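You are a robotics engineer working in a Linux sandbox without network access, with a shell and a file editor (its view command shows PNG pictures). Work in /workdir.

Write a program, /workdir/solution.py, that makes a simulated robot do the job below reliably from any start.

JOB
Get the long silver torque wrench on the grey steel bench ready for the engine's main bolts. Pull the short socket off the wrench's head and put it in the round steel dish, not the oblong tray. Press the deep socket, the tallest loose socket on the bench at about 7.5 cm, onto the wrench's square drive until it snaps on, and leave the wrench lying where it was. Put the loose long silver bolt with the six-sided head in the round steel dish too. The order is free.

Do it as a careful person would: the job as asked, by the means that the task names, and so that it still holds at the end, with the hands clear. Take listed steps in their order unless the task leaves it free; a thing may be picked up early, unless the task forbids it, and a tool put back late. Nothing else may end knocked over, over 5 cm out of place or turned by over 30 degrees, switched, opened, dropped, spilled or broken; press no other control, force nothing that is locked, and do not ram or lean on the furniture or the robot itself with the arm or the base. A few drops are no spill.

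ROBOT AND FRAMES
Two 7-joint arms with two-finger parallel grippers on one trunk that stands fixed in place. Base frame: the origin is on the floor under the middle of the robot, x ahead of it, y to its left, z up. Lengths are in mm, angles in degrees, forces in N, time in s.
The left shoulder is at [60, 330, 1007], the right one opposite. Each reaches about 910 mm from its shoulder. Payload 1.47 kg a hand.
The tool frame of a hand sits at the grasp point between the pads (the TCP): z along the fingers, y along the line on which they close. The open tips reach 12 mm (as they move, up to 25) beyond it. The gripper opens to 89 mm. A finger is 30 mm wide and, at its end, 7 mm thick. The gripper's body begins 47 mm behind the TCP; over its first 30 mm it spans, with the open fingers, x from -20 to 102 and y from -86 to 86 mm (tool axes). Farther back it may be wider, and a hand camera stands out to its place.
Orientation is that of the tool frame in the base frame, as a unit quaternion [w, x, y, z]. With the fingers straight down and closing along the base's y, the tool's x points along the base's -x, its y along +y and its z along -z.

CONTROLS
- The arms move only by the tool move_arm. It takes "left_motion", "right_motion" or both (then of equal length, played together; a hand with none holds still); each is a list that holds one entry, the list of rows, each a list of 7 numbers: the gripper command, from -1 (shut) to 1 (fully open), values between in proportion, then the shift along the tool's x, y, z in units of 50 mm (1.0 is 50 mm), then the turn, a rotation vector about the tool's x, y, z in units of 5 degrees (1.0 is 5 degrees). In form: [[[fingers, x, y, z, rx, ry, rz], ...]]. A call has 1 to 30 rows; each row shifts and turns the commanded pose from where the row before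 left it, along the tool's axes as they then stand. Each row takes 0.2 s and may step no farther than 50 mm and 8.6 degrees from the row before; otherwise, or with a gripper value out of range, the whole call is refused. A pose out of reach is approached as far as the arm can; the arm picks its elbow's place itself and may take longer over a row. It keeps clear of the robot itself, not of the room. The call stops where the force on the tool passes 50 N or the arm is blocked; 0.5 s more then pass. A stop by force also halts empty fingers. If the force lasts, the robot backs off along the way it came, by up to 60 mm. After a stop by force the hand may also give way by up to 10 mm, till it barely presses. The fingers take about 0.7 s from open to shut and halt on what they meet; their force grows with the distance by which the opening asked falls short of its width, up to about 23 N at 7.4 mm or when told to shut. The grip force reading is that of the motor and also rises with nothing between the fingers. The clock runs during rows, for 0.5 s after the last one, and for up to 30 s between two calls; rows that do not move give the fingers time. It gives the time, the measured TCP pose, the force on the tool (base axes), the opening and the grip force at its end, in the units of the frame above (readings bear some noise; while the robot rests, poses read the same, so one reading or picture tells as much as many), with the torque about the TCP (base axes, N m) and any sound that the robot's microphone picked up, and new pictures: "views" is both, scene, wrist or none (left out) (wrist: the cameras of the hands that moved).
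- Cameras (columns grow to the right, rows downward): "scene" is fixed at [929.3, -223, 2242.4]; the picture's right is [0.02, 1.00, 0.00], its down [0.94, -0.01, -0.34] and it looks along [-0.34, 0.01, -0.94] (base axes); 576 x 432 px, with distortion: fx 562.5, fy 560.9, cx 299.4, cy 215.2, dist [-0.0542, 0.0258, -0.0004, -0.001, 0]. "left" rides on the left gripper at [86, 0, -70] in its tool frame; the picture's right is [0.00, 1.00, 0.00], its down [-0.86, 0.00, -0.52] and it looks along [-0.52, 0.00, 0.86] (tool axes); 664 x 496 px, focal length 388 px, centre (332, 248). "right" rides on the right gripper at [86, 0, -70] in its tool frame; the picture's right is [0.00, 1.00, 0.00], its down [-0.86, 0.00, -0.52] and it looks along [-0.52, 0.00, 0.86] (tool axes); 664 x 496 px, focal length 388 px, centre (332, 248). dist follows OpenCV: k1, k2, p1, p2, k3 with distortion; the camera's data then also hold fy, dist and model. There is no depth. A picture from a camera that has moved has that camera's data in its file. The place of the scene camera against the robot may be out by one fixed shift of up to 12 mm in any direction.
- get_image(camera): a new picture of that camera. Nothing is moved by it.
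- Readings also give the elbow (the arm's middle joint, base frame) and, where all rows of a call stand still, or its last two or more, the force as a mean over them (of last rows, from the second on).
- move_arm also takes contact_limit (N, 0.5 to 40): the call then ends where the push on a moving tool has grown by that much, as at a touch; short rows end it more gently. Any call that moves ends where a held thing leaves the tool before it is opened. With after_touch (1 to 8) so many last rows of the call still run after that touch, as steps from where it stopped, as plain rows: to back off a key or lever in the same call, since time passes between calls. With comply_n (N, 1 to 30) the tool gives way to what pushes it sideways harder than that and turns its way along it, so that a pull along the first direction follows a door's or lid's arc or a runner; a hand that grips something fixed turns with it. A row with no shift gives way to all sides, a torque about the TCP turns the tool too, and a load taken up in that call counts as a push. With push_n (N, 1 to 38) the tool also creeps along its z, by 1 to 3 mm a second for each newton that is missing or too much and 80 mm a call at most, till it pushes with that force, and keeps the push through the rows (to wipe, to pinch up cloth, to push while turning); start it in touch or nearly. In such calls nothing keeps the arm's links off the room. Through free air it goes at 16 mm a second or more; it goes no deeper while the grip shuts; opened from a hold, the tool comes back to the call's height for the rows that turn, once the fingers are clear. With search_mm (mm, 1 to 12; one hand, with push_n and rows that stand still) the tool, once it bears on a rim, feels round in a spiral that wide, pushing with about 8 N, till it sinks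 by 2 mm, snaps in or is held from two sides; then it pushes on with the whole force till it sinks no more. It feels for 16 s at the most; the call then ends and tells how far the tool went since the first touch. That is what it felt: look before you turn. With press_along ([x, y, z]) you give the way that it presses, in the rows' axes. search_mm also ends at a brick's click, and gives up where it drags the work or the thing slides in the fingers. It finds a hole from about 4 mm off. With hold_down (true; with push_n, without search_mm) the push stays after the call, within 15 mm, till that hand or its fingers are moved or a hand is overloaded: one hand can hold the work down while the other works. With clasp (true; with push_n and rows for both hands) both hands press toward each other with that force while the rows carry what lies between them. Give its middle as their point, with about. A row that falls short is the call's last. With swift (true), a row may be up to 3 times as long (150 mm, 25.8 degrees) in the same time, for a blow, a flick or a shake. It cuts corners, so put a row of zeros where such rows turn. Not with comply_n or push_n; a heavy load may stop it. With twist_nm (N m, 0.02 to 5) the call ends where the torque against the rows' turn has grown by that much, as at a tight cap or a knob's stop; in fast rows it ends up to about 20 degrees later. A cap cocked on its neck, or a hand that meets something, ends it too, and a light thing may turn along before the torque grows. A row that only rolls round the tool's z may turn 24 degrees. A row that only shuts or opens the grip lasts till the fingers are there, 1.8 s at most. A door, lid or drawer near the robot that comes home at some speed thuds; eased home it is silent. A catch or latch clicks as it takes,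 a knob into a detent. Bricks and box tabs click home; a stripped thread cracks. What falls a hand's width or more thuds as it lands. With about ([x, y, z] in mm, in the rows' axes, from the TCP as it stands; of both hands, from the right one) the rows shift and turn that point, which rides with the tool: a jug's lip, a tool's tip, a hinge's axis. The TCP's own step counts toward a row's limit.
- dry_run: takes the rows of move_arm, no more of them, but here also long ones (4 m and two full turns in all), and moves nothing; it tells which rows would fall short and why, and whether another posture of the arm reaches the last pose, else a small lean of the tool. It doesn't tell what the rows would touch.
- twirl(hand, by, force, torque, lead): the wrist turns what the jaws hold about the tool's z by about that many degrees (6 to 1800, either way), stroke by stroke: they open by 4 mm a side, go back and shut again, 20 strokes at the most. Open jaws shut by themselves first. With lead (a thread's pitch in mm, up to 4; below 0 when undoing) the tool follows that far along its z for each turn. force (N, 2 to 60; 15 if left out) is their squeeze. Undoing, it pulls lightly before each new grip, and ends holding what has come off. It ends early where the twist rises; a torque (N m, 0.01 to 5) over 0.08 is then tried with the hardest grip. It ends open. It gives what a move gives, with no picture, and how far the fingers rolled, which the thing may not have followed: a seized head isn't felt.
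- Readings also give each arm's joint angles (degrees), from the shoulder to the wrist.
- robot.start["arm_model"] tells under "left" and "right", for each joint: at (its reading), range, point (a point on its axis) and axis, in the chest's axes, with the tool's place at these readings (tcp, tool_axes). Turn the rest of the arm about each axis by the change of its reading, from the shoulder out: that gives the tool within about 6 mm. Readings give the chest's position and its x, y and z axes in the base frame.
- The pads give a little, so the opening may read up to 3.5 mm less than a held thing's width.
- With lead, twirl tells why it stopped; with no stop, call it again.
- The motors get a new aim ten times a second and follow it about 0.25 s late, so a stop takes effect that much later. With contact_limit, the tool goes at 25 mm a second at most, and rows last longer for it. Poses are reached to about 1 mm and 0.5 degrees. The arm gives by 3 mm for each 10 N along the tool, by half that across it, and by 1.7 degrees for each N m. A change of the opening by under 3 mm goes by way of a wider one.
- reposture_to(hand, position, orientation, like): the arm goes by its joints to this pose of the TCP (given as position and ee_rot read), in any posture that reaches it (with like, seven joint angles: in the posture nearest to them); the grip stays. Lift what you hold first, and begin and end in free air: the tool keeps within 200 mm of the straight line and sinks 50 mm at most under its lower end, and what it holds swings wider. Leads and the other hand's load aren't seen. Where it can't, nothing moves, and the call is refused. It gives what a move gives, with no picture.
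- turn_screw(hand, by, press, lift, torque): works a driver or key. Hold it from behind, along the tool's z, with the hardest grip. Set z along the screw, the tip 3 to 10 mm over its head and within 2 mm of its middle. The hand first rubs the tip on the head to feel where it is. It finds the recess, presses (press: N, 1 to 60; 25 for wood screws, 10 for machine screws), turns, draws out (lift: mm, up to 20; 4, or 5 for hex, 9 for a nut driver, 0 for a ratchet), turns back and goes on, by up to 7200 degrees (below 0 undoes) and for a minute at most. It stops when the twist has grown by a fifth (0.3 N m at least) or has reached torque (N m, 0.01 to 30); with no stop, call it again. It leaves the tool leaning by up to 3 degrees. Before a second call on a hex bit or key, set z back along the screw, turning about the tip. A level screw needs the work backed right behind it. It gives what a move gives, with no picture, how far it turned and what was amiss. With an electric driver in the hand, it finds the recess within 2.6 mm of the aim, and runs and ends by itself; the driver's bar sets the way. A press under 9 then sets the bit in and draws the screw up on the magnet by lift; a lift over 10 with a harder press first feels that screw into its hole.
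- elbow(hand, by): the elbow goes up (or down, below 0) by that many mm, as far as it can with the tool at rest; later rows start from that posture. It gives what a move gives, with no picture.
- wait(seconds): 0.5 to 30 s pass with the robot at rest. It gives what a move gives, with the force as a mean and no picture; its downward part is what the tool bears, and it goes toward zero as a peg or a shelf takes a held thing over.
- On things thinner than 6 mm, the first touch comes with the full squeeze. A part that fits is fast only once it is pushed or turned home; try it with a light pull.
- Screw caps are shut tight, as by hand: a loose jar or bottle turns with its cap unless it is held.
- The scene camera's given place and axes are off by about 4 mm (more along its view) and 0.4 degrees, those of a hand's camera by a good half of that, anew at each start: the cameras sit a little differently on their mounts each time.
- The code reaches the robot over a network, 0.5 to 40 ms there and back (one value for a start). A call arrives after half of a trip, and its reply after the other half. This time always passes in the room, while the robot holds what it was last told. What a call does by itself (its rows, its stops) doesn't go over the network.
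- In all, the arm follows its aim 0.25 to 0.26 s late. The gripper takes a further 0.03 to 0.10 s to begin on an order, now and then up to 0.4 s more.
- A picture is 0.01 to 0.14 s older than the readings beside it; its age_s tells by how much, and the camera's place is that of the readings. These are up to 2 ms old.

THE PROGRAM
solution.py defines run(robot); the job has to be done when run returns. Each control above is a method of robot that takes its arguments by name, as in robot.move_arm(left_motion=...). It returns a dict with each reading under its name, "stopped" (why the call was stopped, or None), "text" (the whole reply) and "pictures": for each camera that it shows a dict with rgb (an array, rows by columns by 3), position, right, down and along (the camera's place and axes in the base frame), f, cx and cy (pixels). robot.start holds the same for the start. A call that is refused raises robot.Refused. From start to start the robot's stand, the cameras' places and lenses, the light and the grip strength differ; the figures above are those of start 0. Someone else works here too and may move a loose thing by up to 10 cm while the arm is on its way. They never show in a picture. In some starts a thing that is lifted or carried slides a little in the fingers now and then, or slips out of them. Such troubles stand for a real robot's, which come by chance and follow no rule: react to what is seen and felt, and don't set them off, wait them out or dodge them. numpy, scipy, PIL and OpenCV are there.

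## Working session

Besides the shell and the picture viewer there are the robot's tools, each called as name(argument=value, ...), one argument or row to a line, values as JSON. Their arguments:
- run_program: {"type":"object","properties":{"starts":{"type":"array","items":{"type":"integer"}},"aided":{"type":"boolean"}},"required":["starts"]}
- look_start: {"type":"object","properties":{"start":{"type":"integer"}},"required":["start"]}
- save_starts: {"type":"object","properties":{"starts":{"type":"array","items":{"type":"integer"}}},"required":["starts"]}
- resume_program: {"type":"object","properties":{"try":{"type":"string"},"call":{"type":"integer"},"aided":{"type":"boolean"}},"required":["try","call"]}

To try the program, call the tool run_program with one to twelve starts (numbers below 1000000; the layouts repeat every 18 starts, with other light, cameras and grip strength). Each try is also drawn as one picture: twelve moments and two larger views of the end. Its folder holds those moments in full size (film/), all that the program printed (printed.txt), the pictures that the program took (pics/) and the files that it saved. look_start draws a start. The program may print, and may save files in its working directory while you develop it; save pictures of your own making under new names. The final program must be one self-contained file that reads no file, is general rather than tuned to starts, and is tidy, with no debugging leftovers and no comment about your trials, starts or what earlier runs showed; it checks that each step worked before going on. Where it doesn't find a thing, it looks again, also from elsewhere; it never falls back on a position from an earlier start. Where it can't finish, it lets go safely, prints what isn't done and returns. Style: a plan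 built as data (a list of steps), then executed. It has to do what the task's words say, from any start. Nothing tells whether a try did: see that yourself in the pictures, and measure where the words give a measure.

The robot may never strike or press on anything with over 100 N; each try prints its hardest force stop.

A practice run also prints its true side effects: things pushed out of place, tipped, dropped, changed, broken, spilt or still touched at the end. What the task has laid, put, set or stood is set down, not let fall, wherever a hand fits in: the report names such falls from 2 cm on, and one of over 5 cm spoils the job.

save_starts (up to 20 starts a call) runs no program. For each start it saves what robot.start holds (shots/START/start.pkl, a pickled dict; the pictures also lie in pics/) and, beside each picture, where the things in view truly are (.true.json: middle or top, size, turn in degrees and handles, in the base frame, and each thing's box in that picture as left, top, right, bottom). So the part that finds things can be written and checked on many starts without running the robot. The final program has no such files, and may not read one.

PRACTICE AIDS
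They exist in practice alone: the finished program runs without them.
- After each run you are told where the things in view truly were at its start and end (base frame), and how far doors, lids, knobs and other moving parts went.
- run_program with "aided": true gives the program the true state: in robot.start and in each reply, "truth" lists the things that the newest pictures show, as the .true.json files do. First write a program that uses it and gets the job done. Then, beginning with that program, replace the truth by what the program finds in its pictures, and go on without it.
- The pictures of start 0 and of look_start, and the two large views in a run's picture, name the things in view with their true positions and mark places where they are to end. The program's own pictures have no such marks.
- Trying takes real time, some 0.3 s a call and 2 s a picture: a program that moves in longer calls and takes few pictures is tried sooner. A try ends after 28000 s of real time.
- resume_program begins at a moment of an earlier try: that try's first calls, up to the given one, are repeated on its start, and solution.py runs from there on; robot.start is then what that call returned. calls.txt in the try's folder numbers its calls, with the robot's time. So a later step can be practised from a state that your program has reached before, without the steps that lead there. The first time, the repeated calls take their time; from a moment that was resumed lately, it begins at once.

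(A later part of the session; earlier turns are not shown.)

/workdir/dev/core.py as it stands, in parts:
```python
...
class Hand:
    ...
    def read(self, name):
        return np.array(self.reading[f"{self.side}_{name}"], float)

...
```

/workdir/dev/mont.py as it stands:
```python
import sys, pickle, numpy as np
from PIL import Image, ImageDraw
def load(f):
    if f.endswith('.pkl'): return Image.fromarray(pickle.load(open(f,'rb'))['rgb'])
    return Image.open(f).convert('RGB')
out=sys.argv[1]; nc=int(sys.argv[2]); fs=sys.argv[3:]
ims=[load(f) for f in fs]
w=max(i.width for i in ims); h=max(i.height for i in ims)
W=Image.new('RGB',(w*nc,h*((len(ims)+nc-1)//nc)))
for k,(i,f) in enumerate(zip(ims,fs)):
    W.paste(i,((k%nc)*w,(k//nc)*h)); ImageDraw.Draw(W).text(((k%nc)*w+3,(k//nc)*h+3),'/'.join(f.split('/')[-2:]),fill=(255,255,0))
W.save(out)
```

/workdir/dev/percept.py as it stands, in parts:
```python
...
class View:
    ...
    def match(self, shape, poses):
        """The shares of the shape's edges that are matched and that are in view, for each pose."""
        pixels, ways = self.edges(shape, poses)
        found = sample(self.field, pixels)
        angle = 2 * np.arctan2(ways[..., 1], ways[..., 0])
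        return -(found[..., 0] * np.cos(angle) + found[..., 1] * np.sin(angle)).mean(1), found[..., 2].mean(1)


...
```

```bash
cd /workdir; cat > dev/lg.py <<'E'
import sys,re
# lg.py run [from_call [to_call]] [-a]
a=[x for x in sys.argv[1:] if x[0]!='-']; full='-a' in sys.argv
import glob
f=glob.glob('/workdir/runs/*'+a[0]+'/log.txt')[-1]; lo=int(a[1]) if len(a)>1 else 0; hi=int(a[2]) if len(a)>2 else 1e9
n=0
for l in open(f):
    m=re.match(r'  #(\d+)',l)
    if m: n=int(m.group(1))
    if not lo<=n<=hi: continue
    l=l.rstrip()
    if m and not full and not l.endswith("]") : 
        if 'image' not in l: continue
    l=re.sub(r' \[-?\d+( -?\d+){6}\]','',l) if '-j' not in sys.argv else l
    l=re.sub(r"stopped in row (\d+) \(\w+ hand\): the force on the tool changed.*",r'TOUCH r\1',l).replace("'contact_limit'",'cl').replace('   ',' ')
    print(l[:190])
E
python3 dev/lg.py 012_start1 42 200 -a
```

```text
  #42 t95 move r n19  [625.1 -114.6 965.8] F[0.3 0.1 0.2] w88.7 g0
  #43 image right
   best wrench0 [667.1 -100.5 799.9 268.4] 0.78 | next wrench0 [657.1 -220.4 799.9 82.1] 0.39
 = spot wrench wrench0 [667.1 -100.5 799.9 268.4] 0.78
  #44 t97 move r n4  [629.8 -167.1 965.3] F[0.1 -0.5 0.4] w88.7 g0
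  #45 image right
 = on drive None None
> press_on
> locate deep socket
  #46 t99 move r n5  [535.1 -190.2 964.1] F[-0.5 -0.4 -0.3] w88.7 g0
  #47 image right
   best deep socket0 [570.7 -180.8 799.9 0.0] 0.75 | next deep socket1 [493.7 -138.8 799.9 271.1] 0.44
 = spot deep socket deep socket0 [570.7 -180.8 799.9 0.0] 0.75
> pick_up deep socket
  #48 t101 move r n7  [570.6 -180.9 914.2] F[-0.2 -0.1 -0.1] w47.3 g0
  #49 image right
 = still_there deep socket deep socket0 [571.0 -180.6 799.9 0.0] 0.61
  #50 t105 move r n14 {cl: 4.0} [570.4 -181.1 860.6] F[-0.1 -0.6 0.2] w47.3 g0
  #51 t106 move r n1  [570.2 -180.7 860.9] F[-0.2 0.1 0.6] w24.6 g28
  TRUTH deep socket [570 -181 838 -90 0]
> carry
  #52 t107 move r n6  [571.9 -182.8 915.6] F[-0.3 -0.3 -0.0] w0.0 g23
  TRUTH deep socket [574 -184 838 -92 3]
  #53 t108 move r n9  [575.0 -178.4 914.9] F[-0.3 0.0 -0.4] w0.0 g23 ['stopped in row 2 (right hand): the held thing left the tool; the commanded pose is now the measured one']
  TRUTH deep socket [573 -185 838 -92 1]
! carry: the right hand stopped in row 2 (right hand): the held thing left the tool; the commanded pose is now the measured one
! press_on: the right hand stopped in row 2 (right hand): the held thing left the tool; the commanded pose is now the measured one
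> clear_hands
  #54 t109 move r n1  [575.9 -179.8 915.6] F[-0.2 -0.0 0.1] w0.0 g23
  TRUTH deep socket [573 -185 837 -92 0]
  #55 t110 move r n4  [575.4 -181.8 971.3] F[-0.2 -0.1 0.2] w0.0 g23
  #56 t113 repo r n0  [460.8 -420.1 1096.7] F[0.2 0.1 -0.1] w0.0 g23
 = bench 799.9
> press_on
> locate deep socket
  #57 t116 move r n9  [540.5 -189.5 964.8] F[0.2 0.1 -0.1] w88.8 g0
  #58 image right
   best deep socket0 [573.1 -186.0 799.9 0.0] 0.73 | next deep socket1 [607.1 -289.6 813.9 353.3] 0.32
 = spot deep socket deep socket0 [573.1 -186.0 799.9 0.0] 0.73
> pick_up deep socket
  #59 t118 move r n7  [572.5 -185.2 916.2] F[-0.2 0.0 -0.1] w47.3 g0
  #60 t119 move r n3  [572.5 -186.5 914.9] F[0.5 0.0 -0.1] w47.3 g0
  #61 image right
 = still_there deep socket deep socket0 [573.5 -185.5 799.9 0.0] 0.58
  #62 t123 move r n14 {cl: 4.0} [573.4 -185.2 860.0] F[-0.3 0.2 0.0] w47.3 g0
  #63 t124 move r n1  [573.4 -185.7 860.2] F[0.0 0.6 0.2] w24.3 g28
  TRUTH deep socket [573 -186 838 -92 0]
> carry
  #64 t126 move r n6  [572.8 -186.0 913.8] F[-0.4 -0.2 0.3] w0.2 g22 ['stopped in row 6 (right hand): the held thing left the tool; the commanded pose is now the measured one']
  TRUTH deep socket [573 -187 837 -92 0]
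! carry: the right hand stopped in row 6 (right hand): the held thing left the tool; the commanded pose is now the measured one
! press_on: the right hand stopped in row 6 (right hand): the held thing left the tool; the commanded pose is now the measured one
> clear_hands
  #65 t127 move r n1  [572.8 -186.0 913.8] F[0.3 0.1 -0.1] w0.2 g23
  #66 t128 move r n4  [573.0 -185.8 970.1] F[-0.3 -0.4 0.6] w0.2 g23
  #67 t130 repo r n0  [459.7 -420.8 1096.9] F[-1.3 -0.6 0.2] w0.2 g23
 = bench 799.9
> press_on
> locate deep socket
  #68 t132 move r n9  [535.5 -195.7 965.6] F[0.5 0.3 -0.2] w88.8 g0
  #69 image right
   best deep socket0 [573.9 -187.3 799.9 0.0] 0.74 | next deep socket1 [494.0 -141.5 799.9 271.3] 0.47
 = spot deep socket deep socket0 [573.9 -187.3 799.9 0.0] 0.74
> pick_up deep socket
  #70 t135 move r n7  [575.3 -187.2 915.5] F[0.1 0.0 -0.1] w47.2 g0
  #71 t136 move r n3  [574.1 -188.0 914.7] F[-0.0 0.1 -0.1] w47.2 g0
  #72 image right
 = still_there deep socket deep socket0 [574.1 -187.0 799.9 0.0] 0.61
  #73 t139 move r n14 {cl: 4.0} [574.9 -188.8 859.7] F[0.4 -0.1 -0.2] w47.2 g0
  #74 t140 move r n1  [574.9 -188.0 860.4] F[-0.4 0.7 0.9] w24.3 g28
  TRUTH deep socket [574 -188 838 -91 0]
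> carry
  #75 t142 move r n6  [575.1 -187.7 914.0] F[-0.2 0.1 -1.1] w24.3 g28
  TRUTH deep socket [574 -188 891 -91 1]
  #76 t144 move r n9  [667.7 -99.0 914.5] F[0.3 0.1 -1.2] w24.3 g28
  TRUTH deep socket [667 -99 892 -108 1]
  #77 image right
 = still_there wrench wrench0 [667.8 -101.1 799.9 268.5] 0.58
  #78 t146 move r n3  [667.9 -101.1 905.5] F[0.1 0.3 -1.3] w24.3 g28
  TRUTH deep socket [667 -101 883 -108 0]
  #79 t147 move r n3  [666.7 -100.3 905.1] F[-0.1 -0.3 -1.1] w24.3 g28
  TRUTH deep socket [666 -100 882 -108 1]
  #80 t148 move r n8 {cl: 4.0} [666.1 -101.3 897.1] F[-0.1 0.0 -0.6] w24.3 g27 ["TOUCH r5
  TRUTH deep socket [665 -102 874 -108 0]
  #81 t153 move r n6 {'push_n': 25.0, 'search_mm': 5} [668.4 -99.4 884.6] F[-1.7 -2.0 7.0] w24.3 g27 ['the right tool went since the first touch: [2.6, 1.9, -12.4]', 'heard: snap', 'stopped 
  TRUTH torque wrench [665 -252 818 -91 0]
  TRUTH deep socket [668 -99 862 -108 0]
  #82 t155 move r n4  [668.2 -99.4 884.6] F[0.9 0.8 -5.8] w24.3 g29
  TRUTH deep socket [667 -99 862 -108 0]
  #83 t156 move r n2  [668.2 -99.4 884.6] F[-0.6 -0.2 -4.1] w24.3 g28
  #84 t156 move r n1  [668.8 -99.3 885.5] F[-0.3 -0.2 -1.0] w40.1 g0
  #85 t158 move r n6  [669.4 -99.6 943.9] F[-0.4 0.2 0.0] w40.1 g0
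> inspect_drive
> locate wrench
  #86 t160 move r n8  [631.4 -113.7 965.9] F[-0.4 0.2 0.0] w88.7 g0
  #87 image right
   best wrench0 [667.5 -100.7 799.9 268.6] 0.74 | next wrench0 [660.2 -220.5 799.9 84.6] 0.35
 = spot wrench wrench0 [667.5 -100.7 799.9 268.6] 0.74
  #88 t162 move r n4  [629.3 -164.2 966.3] F[0.1 -0.3 -0.1] w88.7 g0
  #89 image right
 = on drive deep socket deep socket0 [668.1 -99.3 821.9 268.6] 0.69
> locate short socket
  #90 t165 move r n7  [561.8 16.6 964.8] F[-0.2 0.2 -0.1] w88.7 g0
  #91 image right
   best short socket0 [594.7 37.2 799.9 0.0] 0.69 | next short socket1 [492.4 32.8 799.9 268.6] 0.46
 = spot short socket short socket0 [594.7 37.2 799.9 0.0] 0.69
 = still_there dish None
> stow short socket
> pick_up short socket
  #92 t167 move r n7  [594.1 39.3 885.0] F[-0.2 -0.2 -0.2] w47.7 g0
  #93 t168 move r n3  [594.8 36.6 885.2] F[-0.3 -0.0 -0.1] w47.7 g0
  #94 image right
 = still_there short socket short socket0 [594.9 37.8 799.9 0.0] 0.58
  #95 t172 move r n15 {cl: 4.0} [595.8 35.4 828.0] F[-0.1 -0.5 -0.9] w47.7 g0
  #96 t173 move r n1  [595.7 35.5 828.5] F[-0.4 -0.1 0.6] w25.2 g28
  TRUTH socket [595 35 820 -91 1]
> carry
  #97 t175 move r n6  [595.1 35.8 880.7] F[-0.1 0.1 -0.5] w25.9 g28
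  TRUTH socket [595 35 849 -90 2]
  #98 t179 move r n20  [594.6 -315.8 884.5] F[-0.1 0.1 -0.9] w25.9 g28
  TRUTH steel parts dish [567 -397 821 -97 0]
  TRUTH socket [594 -316 852 -123 3]
  #99 image right
 = still_there dish None
! stow: the dish is not under the hand
> clear_hands
  #100 t180 move r n1  [594.6 -315.5 884.5] F[0.2 0.1 -0.9] w25.9 g28
 = free_spot [590. 40.  799.9]
> carry
  #101 t181 move r n3  [594.5 -315.3 883.0] F[0.2 0.1 -1.0] w25.9 g28
  TRUTH socket [594 -316 851 -123 2]
  #102 t186 move r n20  [589.2 39.6 884.3] F[0.2 0.3 -0.8] w25.9 g28
  TRUTH socket [589 39 852 -123 2]
> set_down
  #103 t188 move r n18 {cl: 3} [590.0 39.5 852.4] F[-0.3 -0.3 -0.2] w25.9 g28 ["TOUCH r10
  TRUTH socket [590 39 820 -123 2]
! set_down: the short socket met something on its way down
! clear_hands: the short socket met something on its way down
Traceback (most recent call last):
  File "solution.py", line 813, in carry_out
  step.act(job, *step.subject)
  ~~~~~~~~^^^^^^^^^^^^^^^^^^^^
  File "solution.py", line 866, in w
  try: r = fn(*a, **k)
     ~~^^^^^^^^^
  File "solution.py", line 771, in stow
  raise Setback("the dish is not under the hand")
<run_path>.Setback: the dish is not under the hand

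During handling of the above exception, another exception occurred:

Traceback (most recent call last):
  File "solution.py", line 889, in run
  try: _run(_Proxy(robot))
   ~~~~^^^^^^^^^^^^^^^
  File "solution.py", line 822, in run
  undone = [step.text for step in PLAN if not carry_out(job, step)]
                ~~~~~~~~~^^^^^^^^^^^
  File "solution.py", line 816, in carry_out
  job.clear_hands()
  ~~~~~~~~~~~~~~~^^
  File "solution.py", line 866, in w
  try: r = fn(*a, **k)
     ~~^^^^^^^^^
  File "solution.py", line 781, in clear_hands
  self.put_aside()
  ~~~~~~~~~~~~~~^^
  File "solution.py", line 654, in put_aside
  self.set_down(self.bench)
  ~~~~~~~~~~~~~^^^^^^^^^^^^
  File "solution.py", line 866, in w
  try: r = fn(*a, **k)
     ~~^^^^^^^^^
  File "solution.py", line 648, in set_down
  raise Setback(f"the {name} met something on its way down")
<run_path>.Setback: the short socket met something on its way down

cpu 33.542760756999996
```

```bash
cd /workdir; python3 dev/lg.py 012_start4 46 76 -a | grep -v "best\|image\|^>" | cut -c1-150; echo ------; python3 dev/lg.py 012_start10 40 62 -a | cut -c1-150; echo -----; python3 dev/lg.py 012_start7 0 16 | cut -c1-170; python3 dev/lg.py 012_start7 19 23 -a | cut -c1-150;  python3 dev/lg.py 012_start7 86 98 -a | cut -c1-150
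```

```text
 = on drive None None
  #47 t100 move r n5  [531.5 -189.6 964.4] F[-0.7 -0.3 0.2] w88.8 g0
 = spot deep socket deep socket0 [570.1 -181.2 800.2 0.0] 0.69
  #49 t102 move r n7  [571.6 -183.0 916.1] F[-0.1 0.1 -0.2] w47.6 g0
  #50 t104 move r n3  [569.5 -180.2 915.1] F[-0.1 -0.2 -0.0] w47.6 g0
 = still_there deep socket deep socket0 [570.4 -180.7 800.2 0.0] 0.58
  #52 t107 move r n14 {cl: 4.0} [568.9 -181.3 860.3] F[0.2 -0.1 -0.9] w47.6 g0
  #53 t108 move r n1  [569.4 -181.3 860.5] F[-0.3 0.2 0.5] w24.7 g28
  TRUTH deep socket [571 -181 838 -90 1]
  #54 t110 move r n6  [569.6 -180.9 913.4] F[-0.1 0.0 -1.2] w24.7 g28
  TRUTH deep socket [571 -180 891 -90 0]
  #55 t112 move r n9  [666.7 -102.1 914.4] F[0.3 -0.2 -1.6] w24.7 g28
  TRUTH deep socket [668 -102 891 -108 0]
 = still_there wrench wrench0 [666.7 -100.2 800.2 268.8] 0.60
  #57 t114 move r n3  [666.9 -101.0 904.8] F[0.1 0.1 -1.3] w24.7 g28
  TRUTH deep socket [668 -101 882 -108 1]
  #58 t115 move r n8 {cl: 4.0} [667.8 -99.9 897.2] F[0.5 0.5 0.3] w24.7 g28 ["TOUCH r5
  TRUTH deep socket [669 -100 874 -108 1]
  #59 t122 move r n6 {'push_n': 25.0, 'search_mm': 5} [664.1 -95.2 884.8] F[-1.0 -0.7 7.0] w24.7 g27 ['the right tool went since the first touch: [-3.
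  TRUTH torque wrench [664 -248 818 -91 0]
  TRUTH deep socket [666 -95 862 -108 0]
  #60 t124 move r n4  [664.4 -95.2 884.9] F[0.3 -0.8 -5.1] w24.7 g28
  #61 t124 move r n2  [664.4 -95.1 884.8] F[-1.6 -1.5 -1.7] w24.7 g28
  #62 t126 move r n1  [664.3 -95.2 884.4] F[-0.4 -0.2 -0.3] w40.6 g0
  #63 t127 move r n6  [665.1 -95.1 943.9] F[-0.1 -1.2 0.8] w40.6 g0
  #64 t129 move r n8  [632.4 -114.3 965.9] F[-0.0 -0.1 0.1] w88.8 g0
 = spot wrench wrench0 [665.7 -95.9 800.2 268.9] 0.74
  #66 t132 move r n4  [627.9 -160.3 967.8] F[-0.0 -0.5 -0.2] w88.8 g0
 = on drive deep socket deep socket0 [666.2 -95.8 822.2 268.9] 0.70
  #68 t134 move r n7  [555.0 17.7 963.5] F[-0.2 0.6 -0.1] w88.8 g0
 = spot short socket short socket0 [593.7 34.2 800.2 0.0] 0.69
 = still_there dish None
  #70 t136 move r n7  [597.9 32.8 885.9] F[0.3 -0.3 0.0] w47.7 g0
  #71 t138 move r n3  [593.2 33.7 885.1] F[0.3 -0.1 -0.1] w47.7 g0
 = still_there short socket short socket0 [593.9 35.6 800.2 0.0] 0.72
  #73 t141 move r n14 {cl: 4.0} [593.1 34.5 828.9] F[0.2 0.0 1.0] w47.7 g0
  #74 t142 move r n1  [593.0 34.7 829.3] F[-0.4 0.0 0.3] w25.4 g28
  TRUTH socket [594 35 820 -90 1]
  #75 t144 move r n6  [593.1 34.4 883.8] F[-0.1 -0.0 -0.7] w26.5 g28
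  TRUTH socket [594 35 854 -88 3]
  #76 t148 move r n20  [592.2 -314.5 883.1] F[0.9 0.9 -0.6] w26.5 g28
  TRUTH steel parts dish [537 -378 821 -110 0]
  TRUTH socket [593 -314 854 -121 3]
------
  #40 t89 move l n5  [656.7 -147.7 909.8] F[0.3 -0.1 -0.1] w48.7 g0
  #41 image left
   best short socket0 [662.4 -149.2 817.2 0.0] 0.72 | next None
  #42 t90 move l n3  [659.9 -147.2 886.9] F[0.4 0.2 -0.2] w48.7 g0
  #43 t92 move l n3  [658.5 -145.5 888.6] F[-0.2 -0.1 0.1] w48.7 g0
  TRUTH socket [664 -150 844 -90 0]
  #44 t95 move l n11 {cl: 4.0} [660.4 -145.2 850.1] F[-0.4 -0.3 1.5] w48.7 g0
  #45 t97 move l n1  [660.8 -145.6 852.5] F[-0.1 -0.6 4.4] w25.7 g28
  TRUTH torque wrench [664 -302 818 -91 0]
  TRUTH socket [665 -149 844 -91 0]
  #46 t99 move l n7  [661.3 -145.5 852.5] F[-0.4 -0.2 -10.6] w25.7 g27
  TRUTH socket [666 -149 845 -91 0]
  #47 t101 move l n7  [661.9 -146.3 869.1] F[-0.3 -0.3 -1.0] w25.7 g27 ['heard: pop']
  TRUTH socket [666 -150 861 -91 1]
 = free_spot [590.   -10.   792.6875]
> carry
  #48 t102 move l n3  [660.5 -147.4 882.0] F[0.2 0.4 -0.8] w25.7 g28
  TRUTH socket [665 -151 874 -91 1]
  #49 t105 move l n10  [588.7 -7.9 880.7] F[-0.2 0.2 -0.8] w25.7 g28
  TRUTH socket [593 -11 873 -91 1]
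  #50 t106 move l n3  [590.7 -10.2 883.3] F[-0.2 -0.1 -0.5] w25.7 g28
  TRUTH socket [595 -13 875 -91 1]
> set_down
  #51 t110 move l n18 {cl: 3} [591.5 -10.1 828.6] F[0.0 0.2 -1.0] w25.7 g28 ["TOUCH r16
  TRUTH torque wrench [665 -302 818 -91 0]
  TRUTH socket [596 -13 821 -91 1]
  #52 t110 move l n1  [592.2 -10.9 828.8] F[0.1 -0.1 -0.5] w41.9 g0
  TRUTH socket [596 -13 820 -91 0]
  #53 t112 move l n6  [592.1 -10.4 888.5] F[0.1 0.1 0.4] w41.9 g0
  #54 t114 move l n4  [592.8 -9.8 963.5] F[0.1 -0.0 0.7] w41.9 g0
  #55 t116 repo l n0  [459.7 419.8 1096.7] F[-0.9 0.8 0.2] w41.9 g0
  #56 t119 move r n10  [660.0 -278.4 897.1] F[0.8 -0.4 0.2] w0.0 g22
  TRUTH torque wrench [664 -302 818 -91 0]
 = bench 792.6875
> inspect_drive
> locate wrench
  #57 t120 move r n3  [660.2 -279.3 933.9] F[-0.3 0.2 1.0] w0.0 g23
  #58 t125 move r n19  [624.6 -158.8 957.7] F[0.3 -0.1 0.1] w88.8 g0
  #59 image right
   best wrench0 [666.3 -147.9 792.7 268.9] 0.73 | next wrench0 [656.3 -239.5 792.7 278.9] 0.34
 = spot wrench wrench0 [666.3 -147.9 792.7 268.9] 0.73
  #60 t127 move r n4  [627.5 -210.9 958.0] F[-0.0 -0.0 0.4] w88.8 g0
  #61 image right
 = on drive None None
> press_on
> locate deep socket
  #62 t131 move r n15  [718.7 -693.0 958.0] F[0.3 -0.4 -0.2] w88.8 g0
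-----
  TRUTH torque wrench [660 -253 818 -90 0]
  TRUTH spare main bolt [569 362 808 0 86]
  TRUTH steel parts dish [559 -315 821 -90 0]
  TRUTH deep socket [570 -180 837 -90 0]
  TRUTH socket [660 -100 845 -90 0]
> survey
  #1 t3 repo l n0  [459.6 420.2 1097.3] F[0.3 0.8 0.6] w88.8 g0
  #2 t6 repo r n0  [460.2 -420.2 1097.0] F[-0.1 0.1 0.6] w88.6 g0
  #3 t7 move r n4  [522.1 -439.7 1119.0] F[0.7 -0.1 -0.0] w88.6 g0
  #4 image right
  #5 t11 move r n6  [543.6 -290.2 1115.9] F[0.1 0.6 0.1] w88.6 g0
  #6 image right
  #7 t13 move r n6  [522.7 -140.8 1115.6] F[-0.0 0.6 -0.1] w88.6 g0
  #8 image right
  #9 t15 repo r n0  [460.4 -419.5 1096.8] F[0.2 -0.1 -0.4] w88.6 g0
  #10 t17 move l n4  [523.0 439.5 1115.7] F[0.4 0.0 0.3] w88.8 g0
  #11 image left
  #12 t21 move l n6  [541.4 292.0 1118.2] F[0.2 -0.1 0.6] w88.8 g0
  #13 image left
  #14 t22 move l n6  [522.1 137.9 1118.7] F[0.1 -0.2 -0.3] w88.8 g0
  #15 image left
   best dish0 [560.8 -314.9 790.5 0.0] 0.65 | next dish0 [569.8 -343.0 660.1 0.0] 0.29
   best wrench0 [661.2 -95.0 790.5 271.0] 0.51 | next wrench0 [661.4 -108.6 790.5 267.6] 0.43
 = spot wrench wrench0 [661.2 -95.0 790.5 271.0] 0.51
   best deep socket0 [570.0 -175.2 790.5 0.0] 0.51 | next deep socket1 [550.6 -362.2 804.5 166.3] 0.26
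 = spot deep socket deep socket0 [570.0 -175.2 790.5 0.0] 0.51
   best bolt0 [567.5 360.6 790.5 270.8] 0.64 | next bolt0 [794.8 507.8 790.5 99.6] 0.60
 = spot bolt bolt0 [567.5 360.6 790.5 270.8] 0.64
 = bench 790.5 dish0 [560.8 -314.9 790.5 0.0] 0.65 ? [0.9 1.1 1.5 0.2] 0.90 ? [-2.0 -1.4 6.4 0.2] 0.88
> inspect_drive
> locate wrench
  #16 t46 repo l n0  [460.8 419.9 1097.3] F[0.3 0.0 0.9] w88.8 g0
  #19 t52 move r n4  [622.8 -165.0 957.1] F[-0.2 -0.2 0.3] w88.6 g0
  #20 image right
 = on drive short socket short socket0 [660.1 -99.9 824.1 269.4] 0.63
> pull_off
  #21 t57 move r n18  [657.2 -228.9 918.8] F[0.5 0.0 0.2] w0.3 g22
  #22 t58 move r n4  [658.0 -228.7 855.9] F[0.1 0.2 -0.3] w0.3 g22
  #23 t59 move r n7 {cl: 4.0} [658.9 -229.1 850.3] F[0.1 0.3 2.0] w0.3 g22 ["TOUCH r4
  #86 t161 repo r n0  [459.6 -420.5 1098.1] F[0.4 0.3 0.5] w88.4 g0
  #87 t164 move l n7  [528.5 358.5 956.1] F[0.2 0.0 0.2] w88.8 g0
  #88 image left
   best bolt0 [568.3 357.8 790.5 270.8] 0.83 | next bolt0 [506.2 366.7 790.5 271.1] 0.46
 = spot bolt bolt0 [568.3 357.8 790.5 270.8] 0.83
 = still_there dish None
> stow bolt
> pick_up bolt
  #89 t168 move l n16  [569.2 352.3 876.4] F[0.0 0.1 -0.1] w33.4 g0
  #90 image left
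 = still_there bolt bolt0 [567.8 357.5 790.5 268.9] 0.50
  #91 t172 move l n15 {cl: 4.0} [568.1 352.5 824.9] F[-0.2 -0.1 1.4] w33.4 g0 ["TOUCH r15
! pick_up: the fingers met something over the bolt
! stow: the fingers met something over the bolt
> clear_hands
  #92 t173 move l n6  [566.9 353.2 959.5] F[-0.2 0.1 0.0] w33.4 g0
  #93 t176 repo l n0  [460.2 420.2 1097.3] F[0.5 -0.2 0.5] w33.4 g0
 = bench 790.5
> locate bolt
  #94 t178 move l n7  [529.9 355.2 955.5] F[0.2 0.1 0.0] w89.0 g0
  #95 image left
   best bolt0 [568.5 358.2 790.5 270.6] 0.81 | next bolt0 [506.6 385.2 790.5 271.3] 0.44
 = spot bolt bolt0 [568.5 358.2 790.5 270.6] 0.81
 = still_there dish None
> stow bolt
> pick_up bolt
  #96 t182 move l n16  [569.2 352.8 875.4] F[0.1 -0.3 -0.2] w33.0 g0
  #97 image left
 = still_there bolt bolt0 [567.9 357.2 790.5 268.9] 0.54
  #98 t186 move l n15 {cl: 4.0} [569.4 353.2 824.8] F[-0.1 0.1 1.5] w33.0 g0 ["TOUCH r15
! pick_up: the fingers met something over the bolt
! stow: the fingers met something over the bolt
> clear_hands
```

```bash
cd /workdir; ls runs/012_start1/pics | tr '\n' ' '; grep -h -B1 "still_there dish dish\|still_there wrench" runs/012_start1[13]/log.txt | grep image; python3 dev/mont.py /tmp/m.png 3 runs/012_start1/pics/099_right.png runs/012_start4/pics/077_right.png runs/012_start1/pics/077_right.png $(for r in 11 13; do grep -h -B1 "still_there dish dish\|still_there wrench" runs/012_start$r/log.txt | grep image | awk -v r=$r '{printf "runs/012_start%s/pics/%03d_right.png\n", r, substr($1,2)}'; done | head -6)
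```

```text
000_left.json 000_left.png 000_right.json 000_right.png 000_scene.json 000_scene.png 005_right.json 005_right.png 007_right.json 007_right.png 010_right.json 010_right.png 013_left.json 013_left.png 016_left.json 016_left.png 018_left.json 018_left.png 022_right.json 022_right.png 025_right.json 025_right.png 034_left.json 034_left.png 055_right.json 055_right.png 057_right.json 057_right.png 059_right.json 059_right.png 062_right.json 062_right.png 073_right.json 073_right.png 076_right.json 076_right.png 086_right.json 086_right.png 089_right.json 089_right.png 095_right.json 095_right.png 107_right.json 107_right.png 109_right.json 109_right.png 112_right.json 112_right.png 115_right.json 115_right.png 121_right.json 121_right.png   #54 image right
  #74 image right
  #103 image right
  #59 image right
  #80 image right
  #113 image rightTraceback (most recent call last):
  File "/workdir/dev/mont.py", line 7, in <module>
    ims=[load(f) for f in fs]
         ~~~~^^^
  File "/workdir/dev/mont.py", line 5, in load
    return Image.open(f).convert('RGB')
           ~~~~~~~~~~^^^
    fp = builtins.open(filename, "rb")
FileNotFoundError: [Errno 2] No such file or directory: 'runs/012_start1/pics/099_right.png'
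```

View /tmp/m.png

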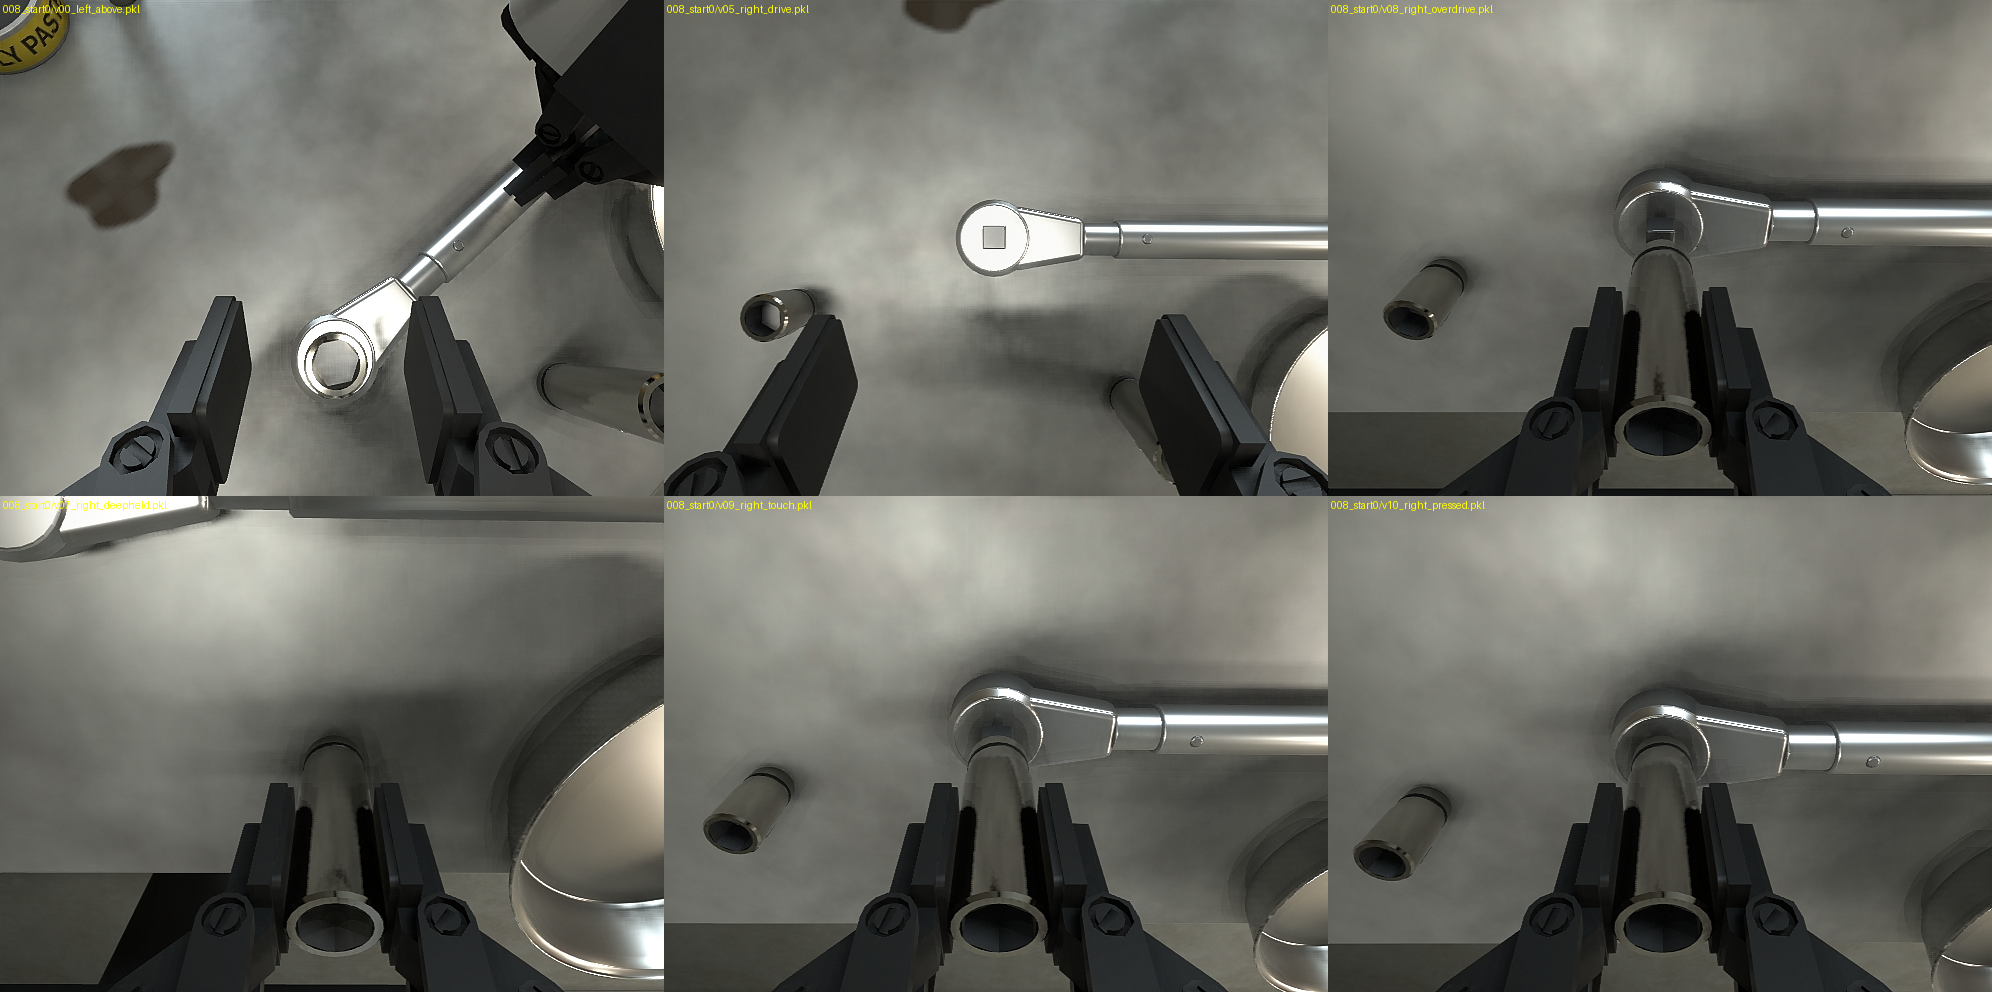

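```bash
cd /workdir; cat > dev/pics.py <<'E'
import glob,re,json,sys,numpy as np,cv2
def rundir(r): return sorted(glob.glob('/workdir/runs/*'+r))[-1]
def table(r):
    d=rundir(r); L=open(d+'/log.txt').read().split('\n')
    fs=[f for f in sorted(glob.glob(d+'/pics/*.png')) if not f.split('/')[-1].startswith('000')]
    out={}; k=0; T={}; last={}
    for i,l in enumerate(L):
        m=re.match(r'\s+TRUTH (.*) \[(.*)\]',l)
        if m: T[m.group(1)]=np.array(m.group(2).split(),float)
        m=re.match(r'  #(\d+) t\d+ \w+ (\w) .*?\[([-\d. ]+)\] F.* w([\d.]+) g',l)
        if m: last[m.group(2)]=(np.array(m.group(3).split(),float),float(m.group(4)))
        m=re.match(r'  #(\d+) image (\w+)',l)
        if m and k<len(fs):
            out[int(m.group(1))]=dict(file=fs[k],side=m.group(2),truth=dict(T),tcp=last[m.group(2)[0]][0],width=last[m.group(2)[0]][1],next=L[i+1]); k+=1
    return out
def picture(e):
    p=json.load(open(e['file'][:-3]+'json')); p={k:np.array(v) if isinstance(v,list) else v for k,v in p.items()}
    p['rgb']=cv2.imread(e['file'])[...,::-1].copy(); return p
if __name__=='__main__':
    for a in sys.argv[1:]:
        r,cs=a.split(':'); t=table(r)
        for c in cs.split(','): print(t[int(c)]['file'])
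E
python3 dev/mont.py /tmp/m.png 3 $(python3 dev/pics.py 012_start1:99,77 012_start4:77 012_start11:54,74,103 012_start13:59,80,113)
```

```text
Traceback (most recent call last):
  File "/workdir/dev/pics.py", line 22, in <module>
    for c in cs.split(','): print(t[int(c)]['file'])
                                  ~^^^^^^^^
KeyError: 77
```

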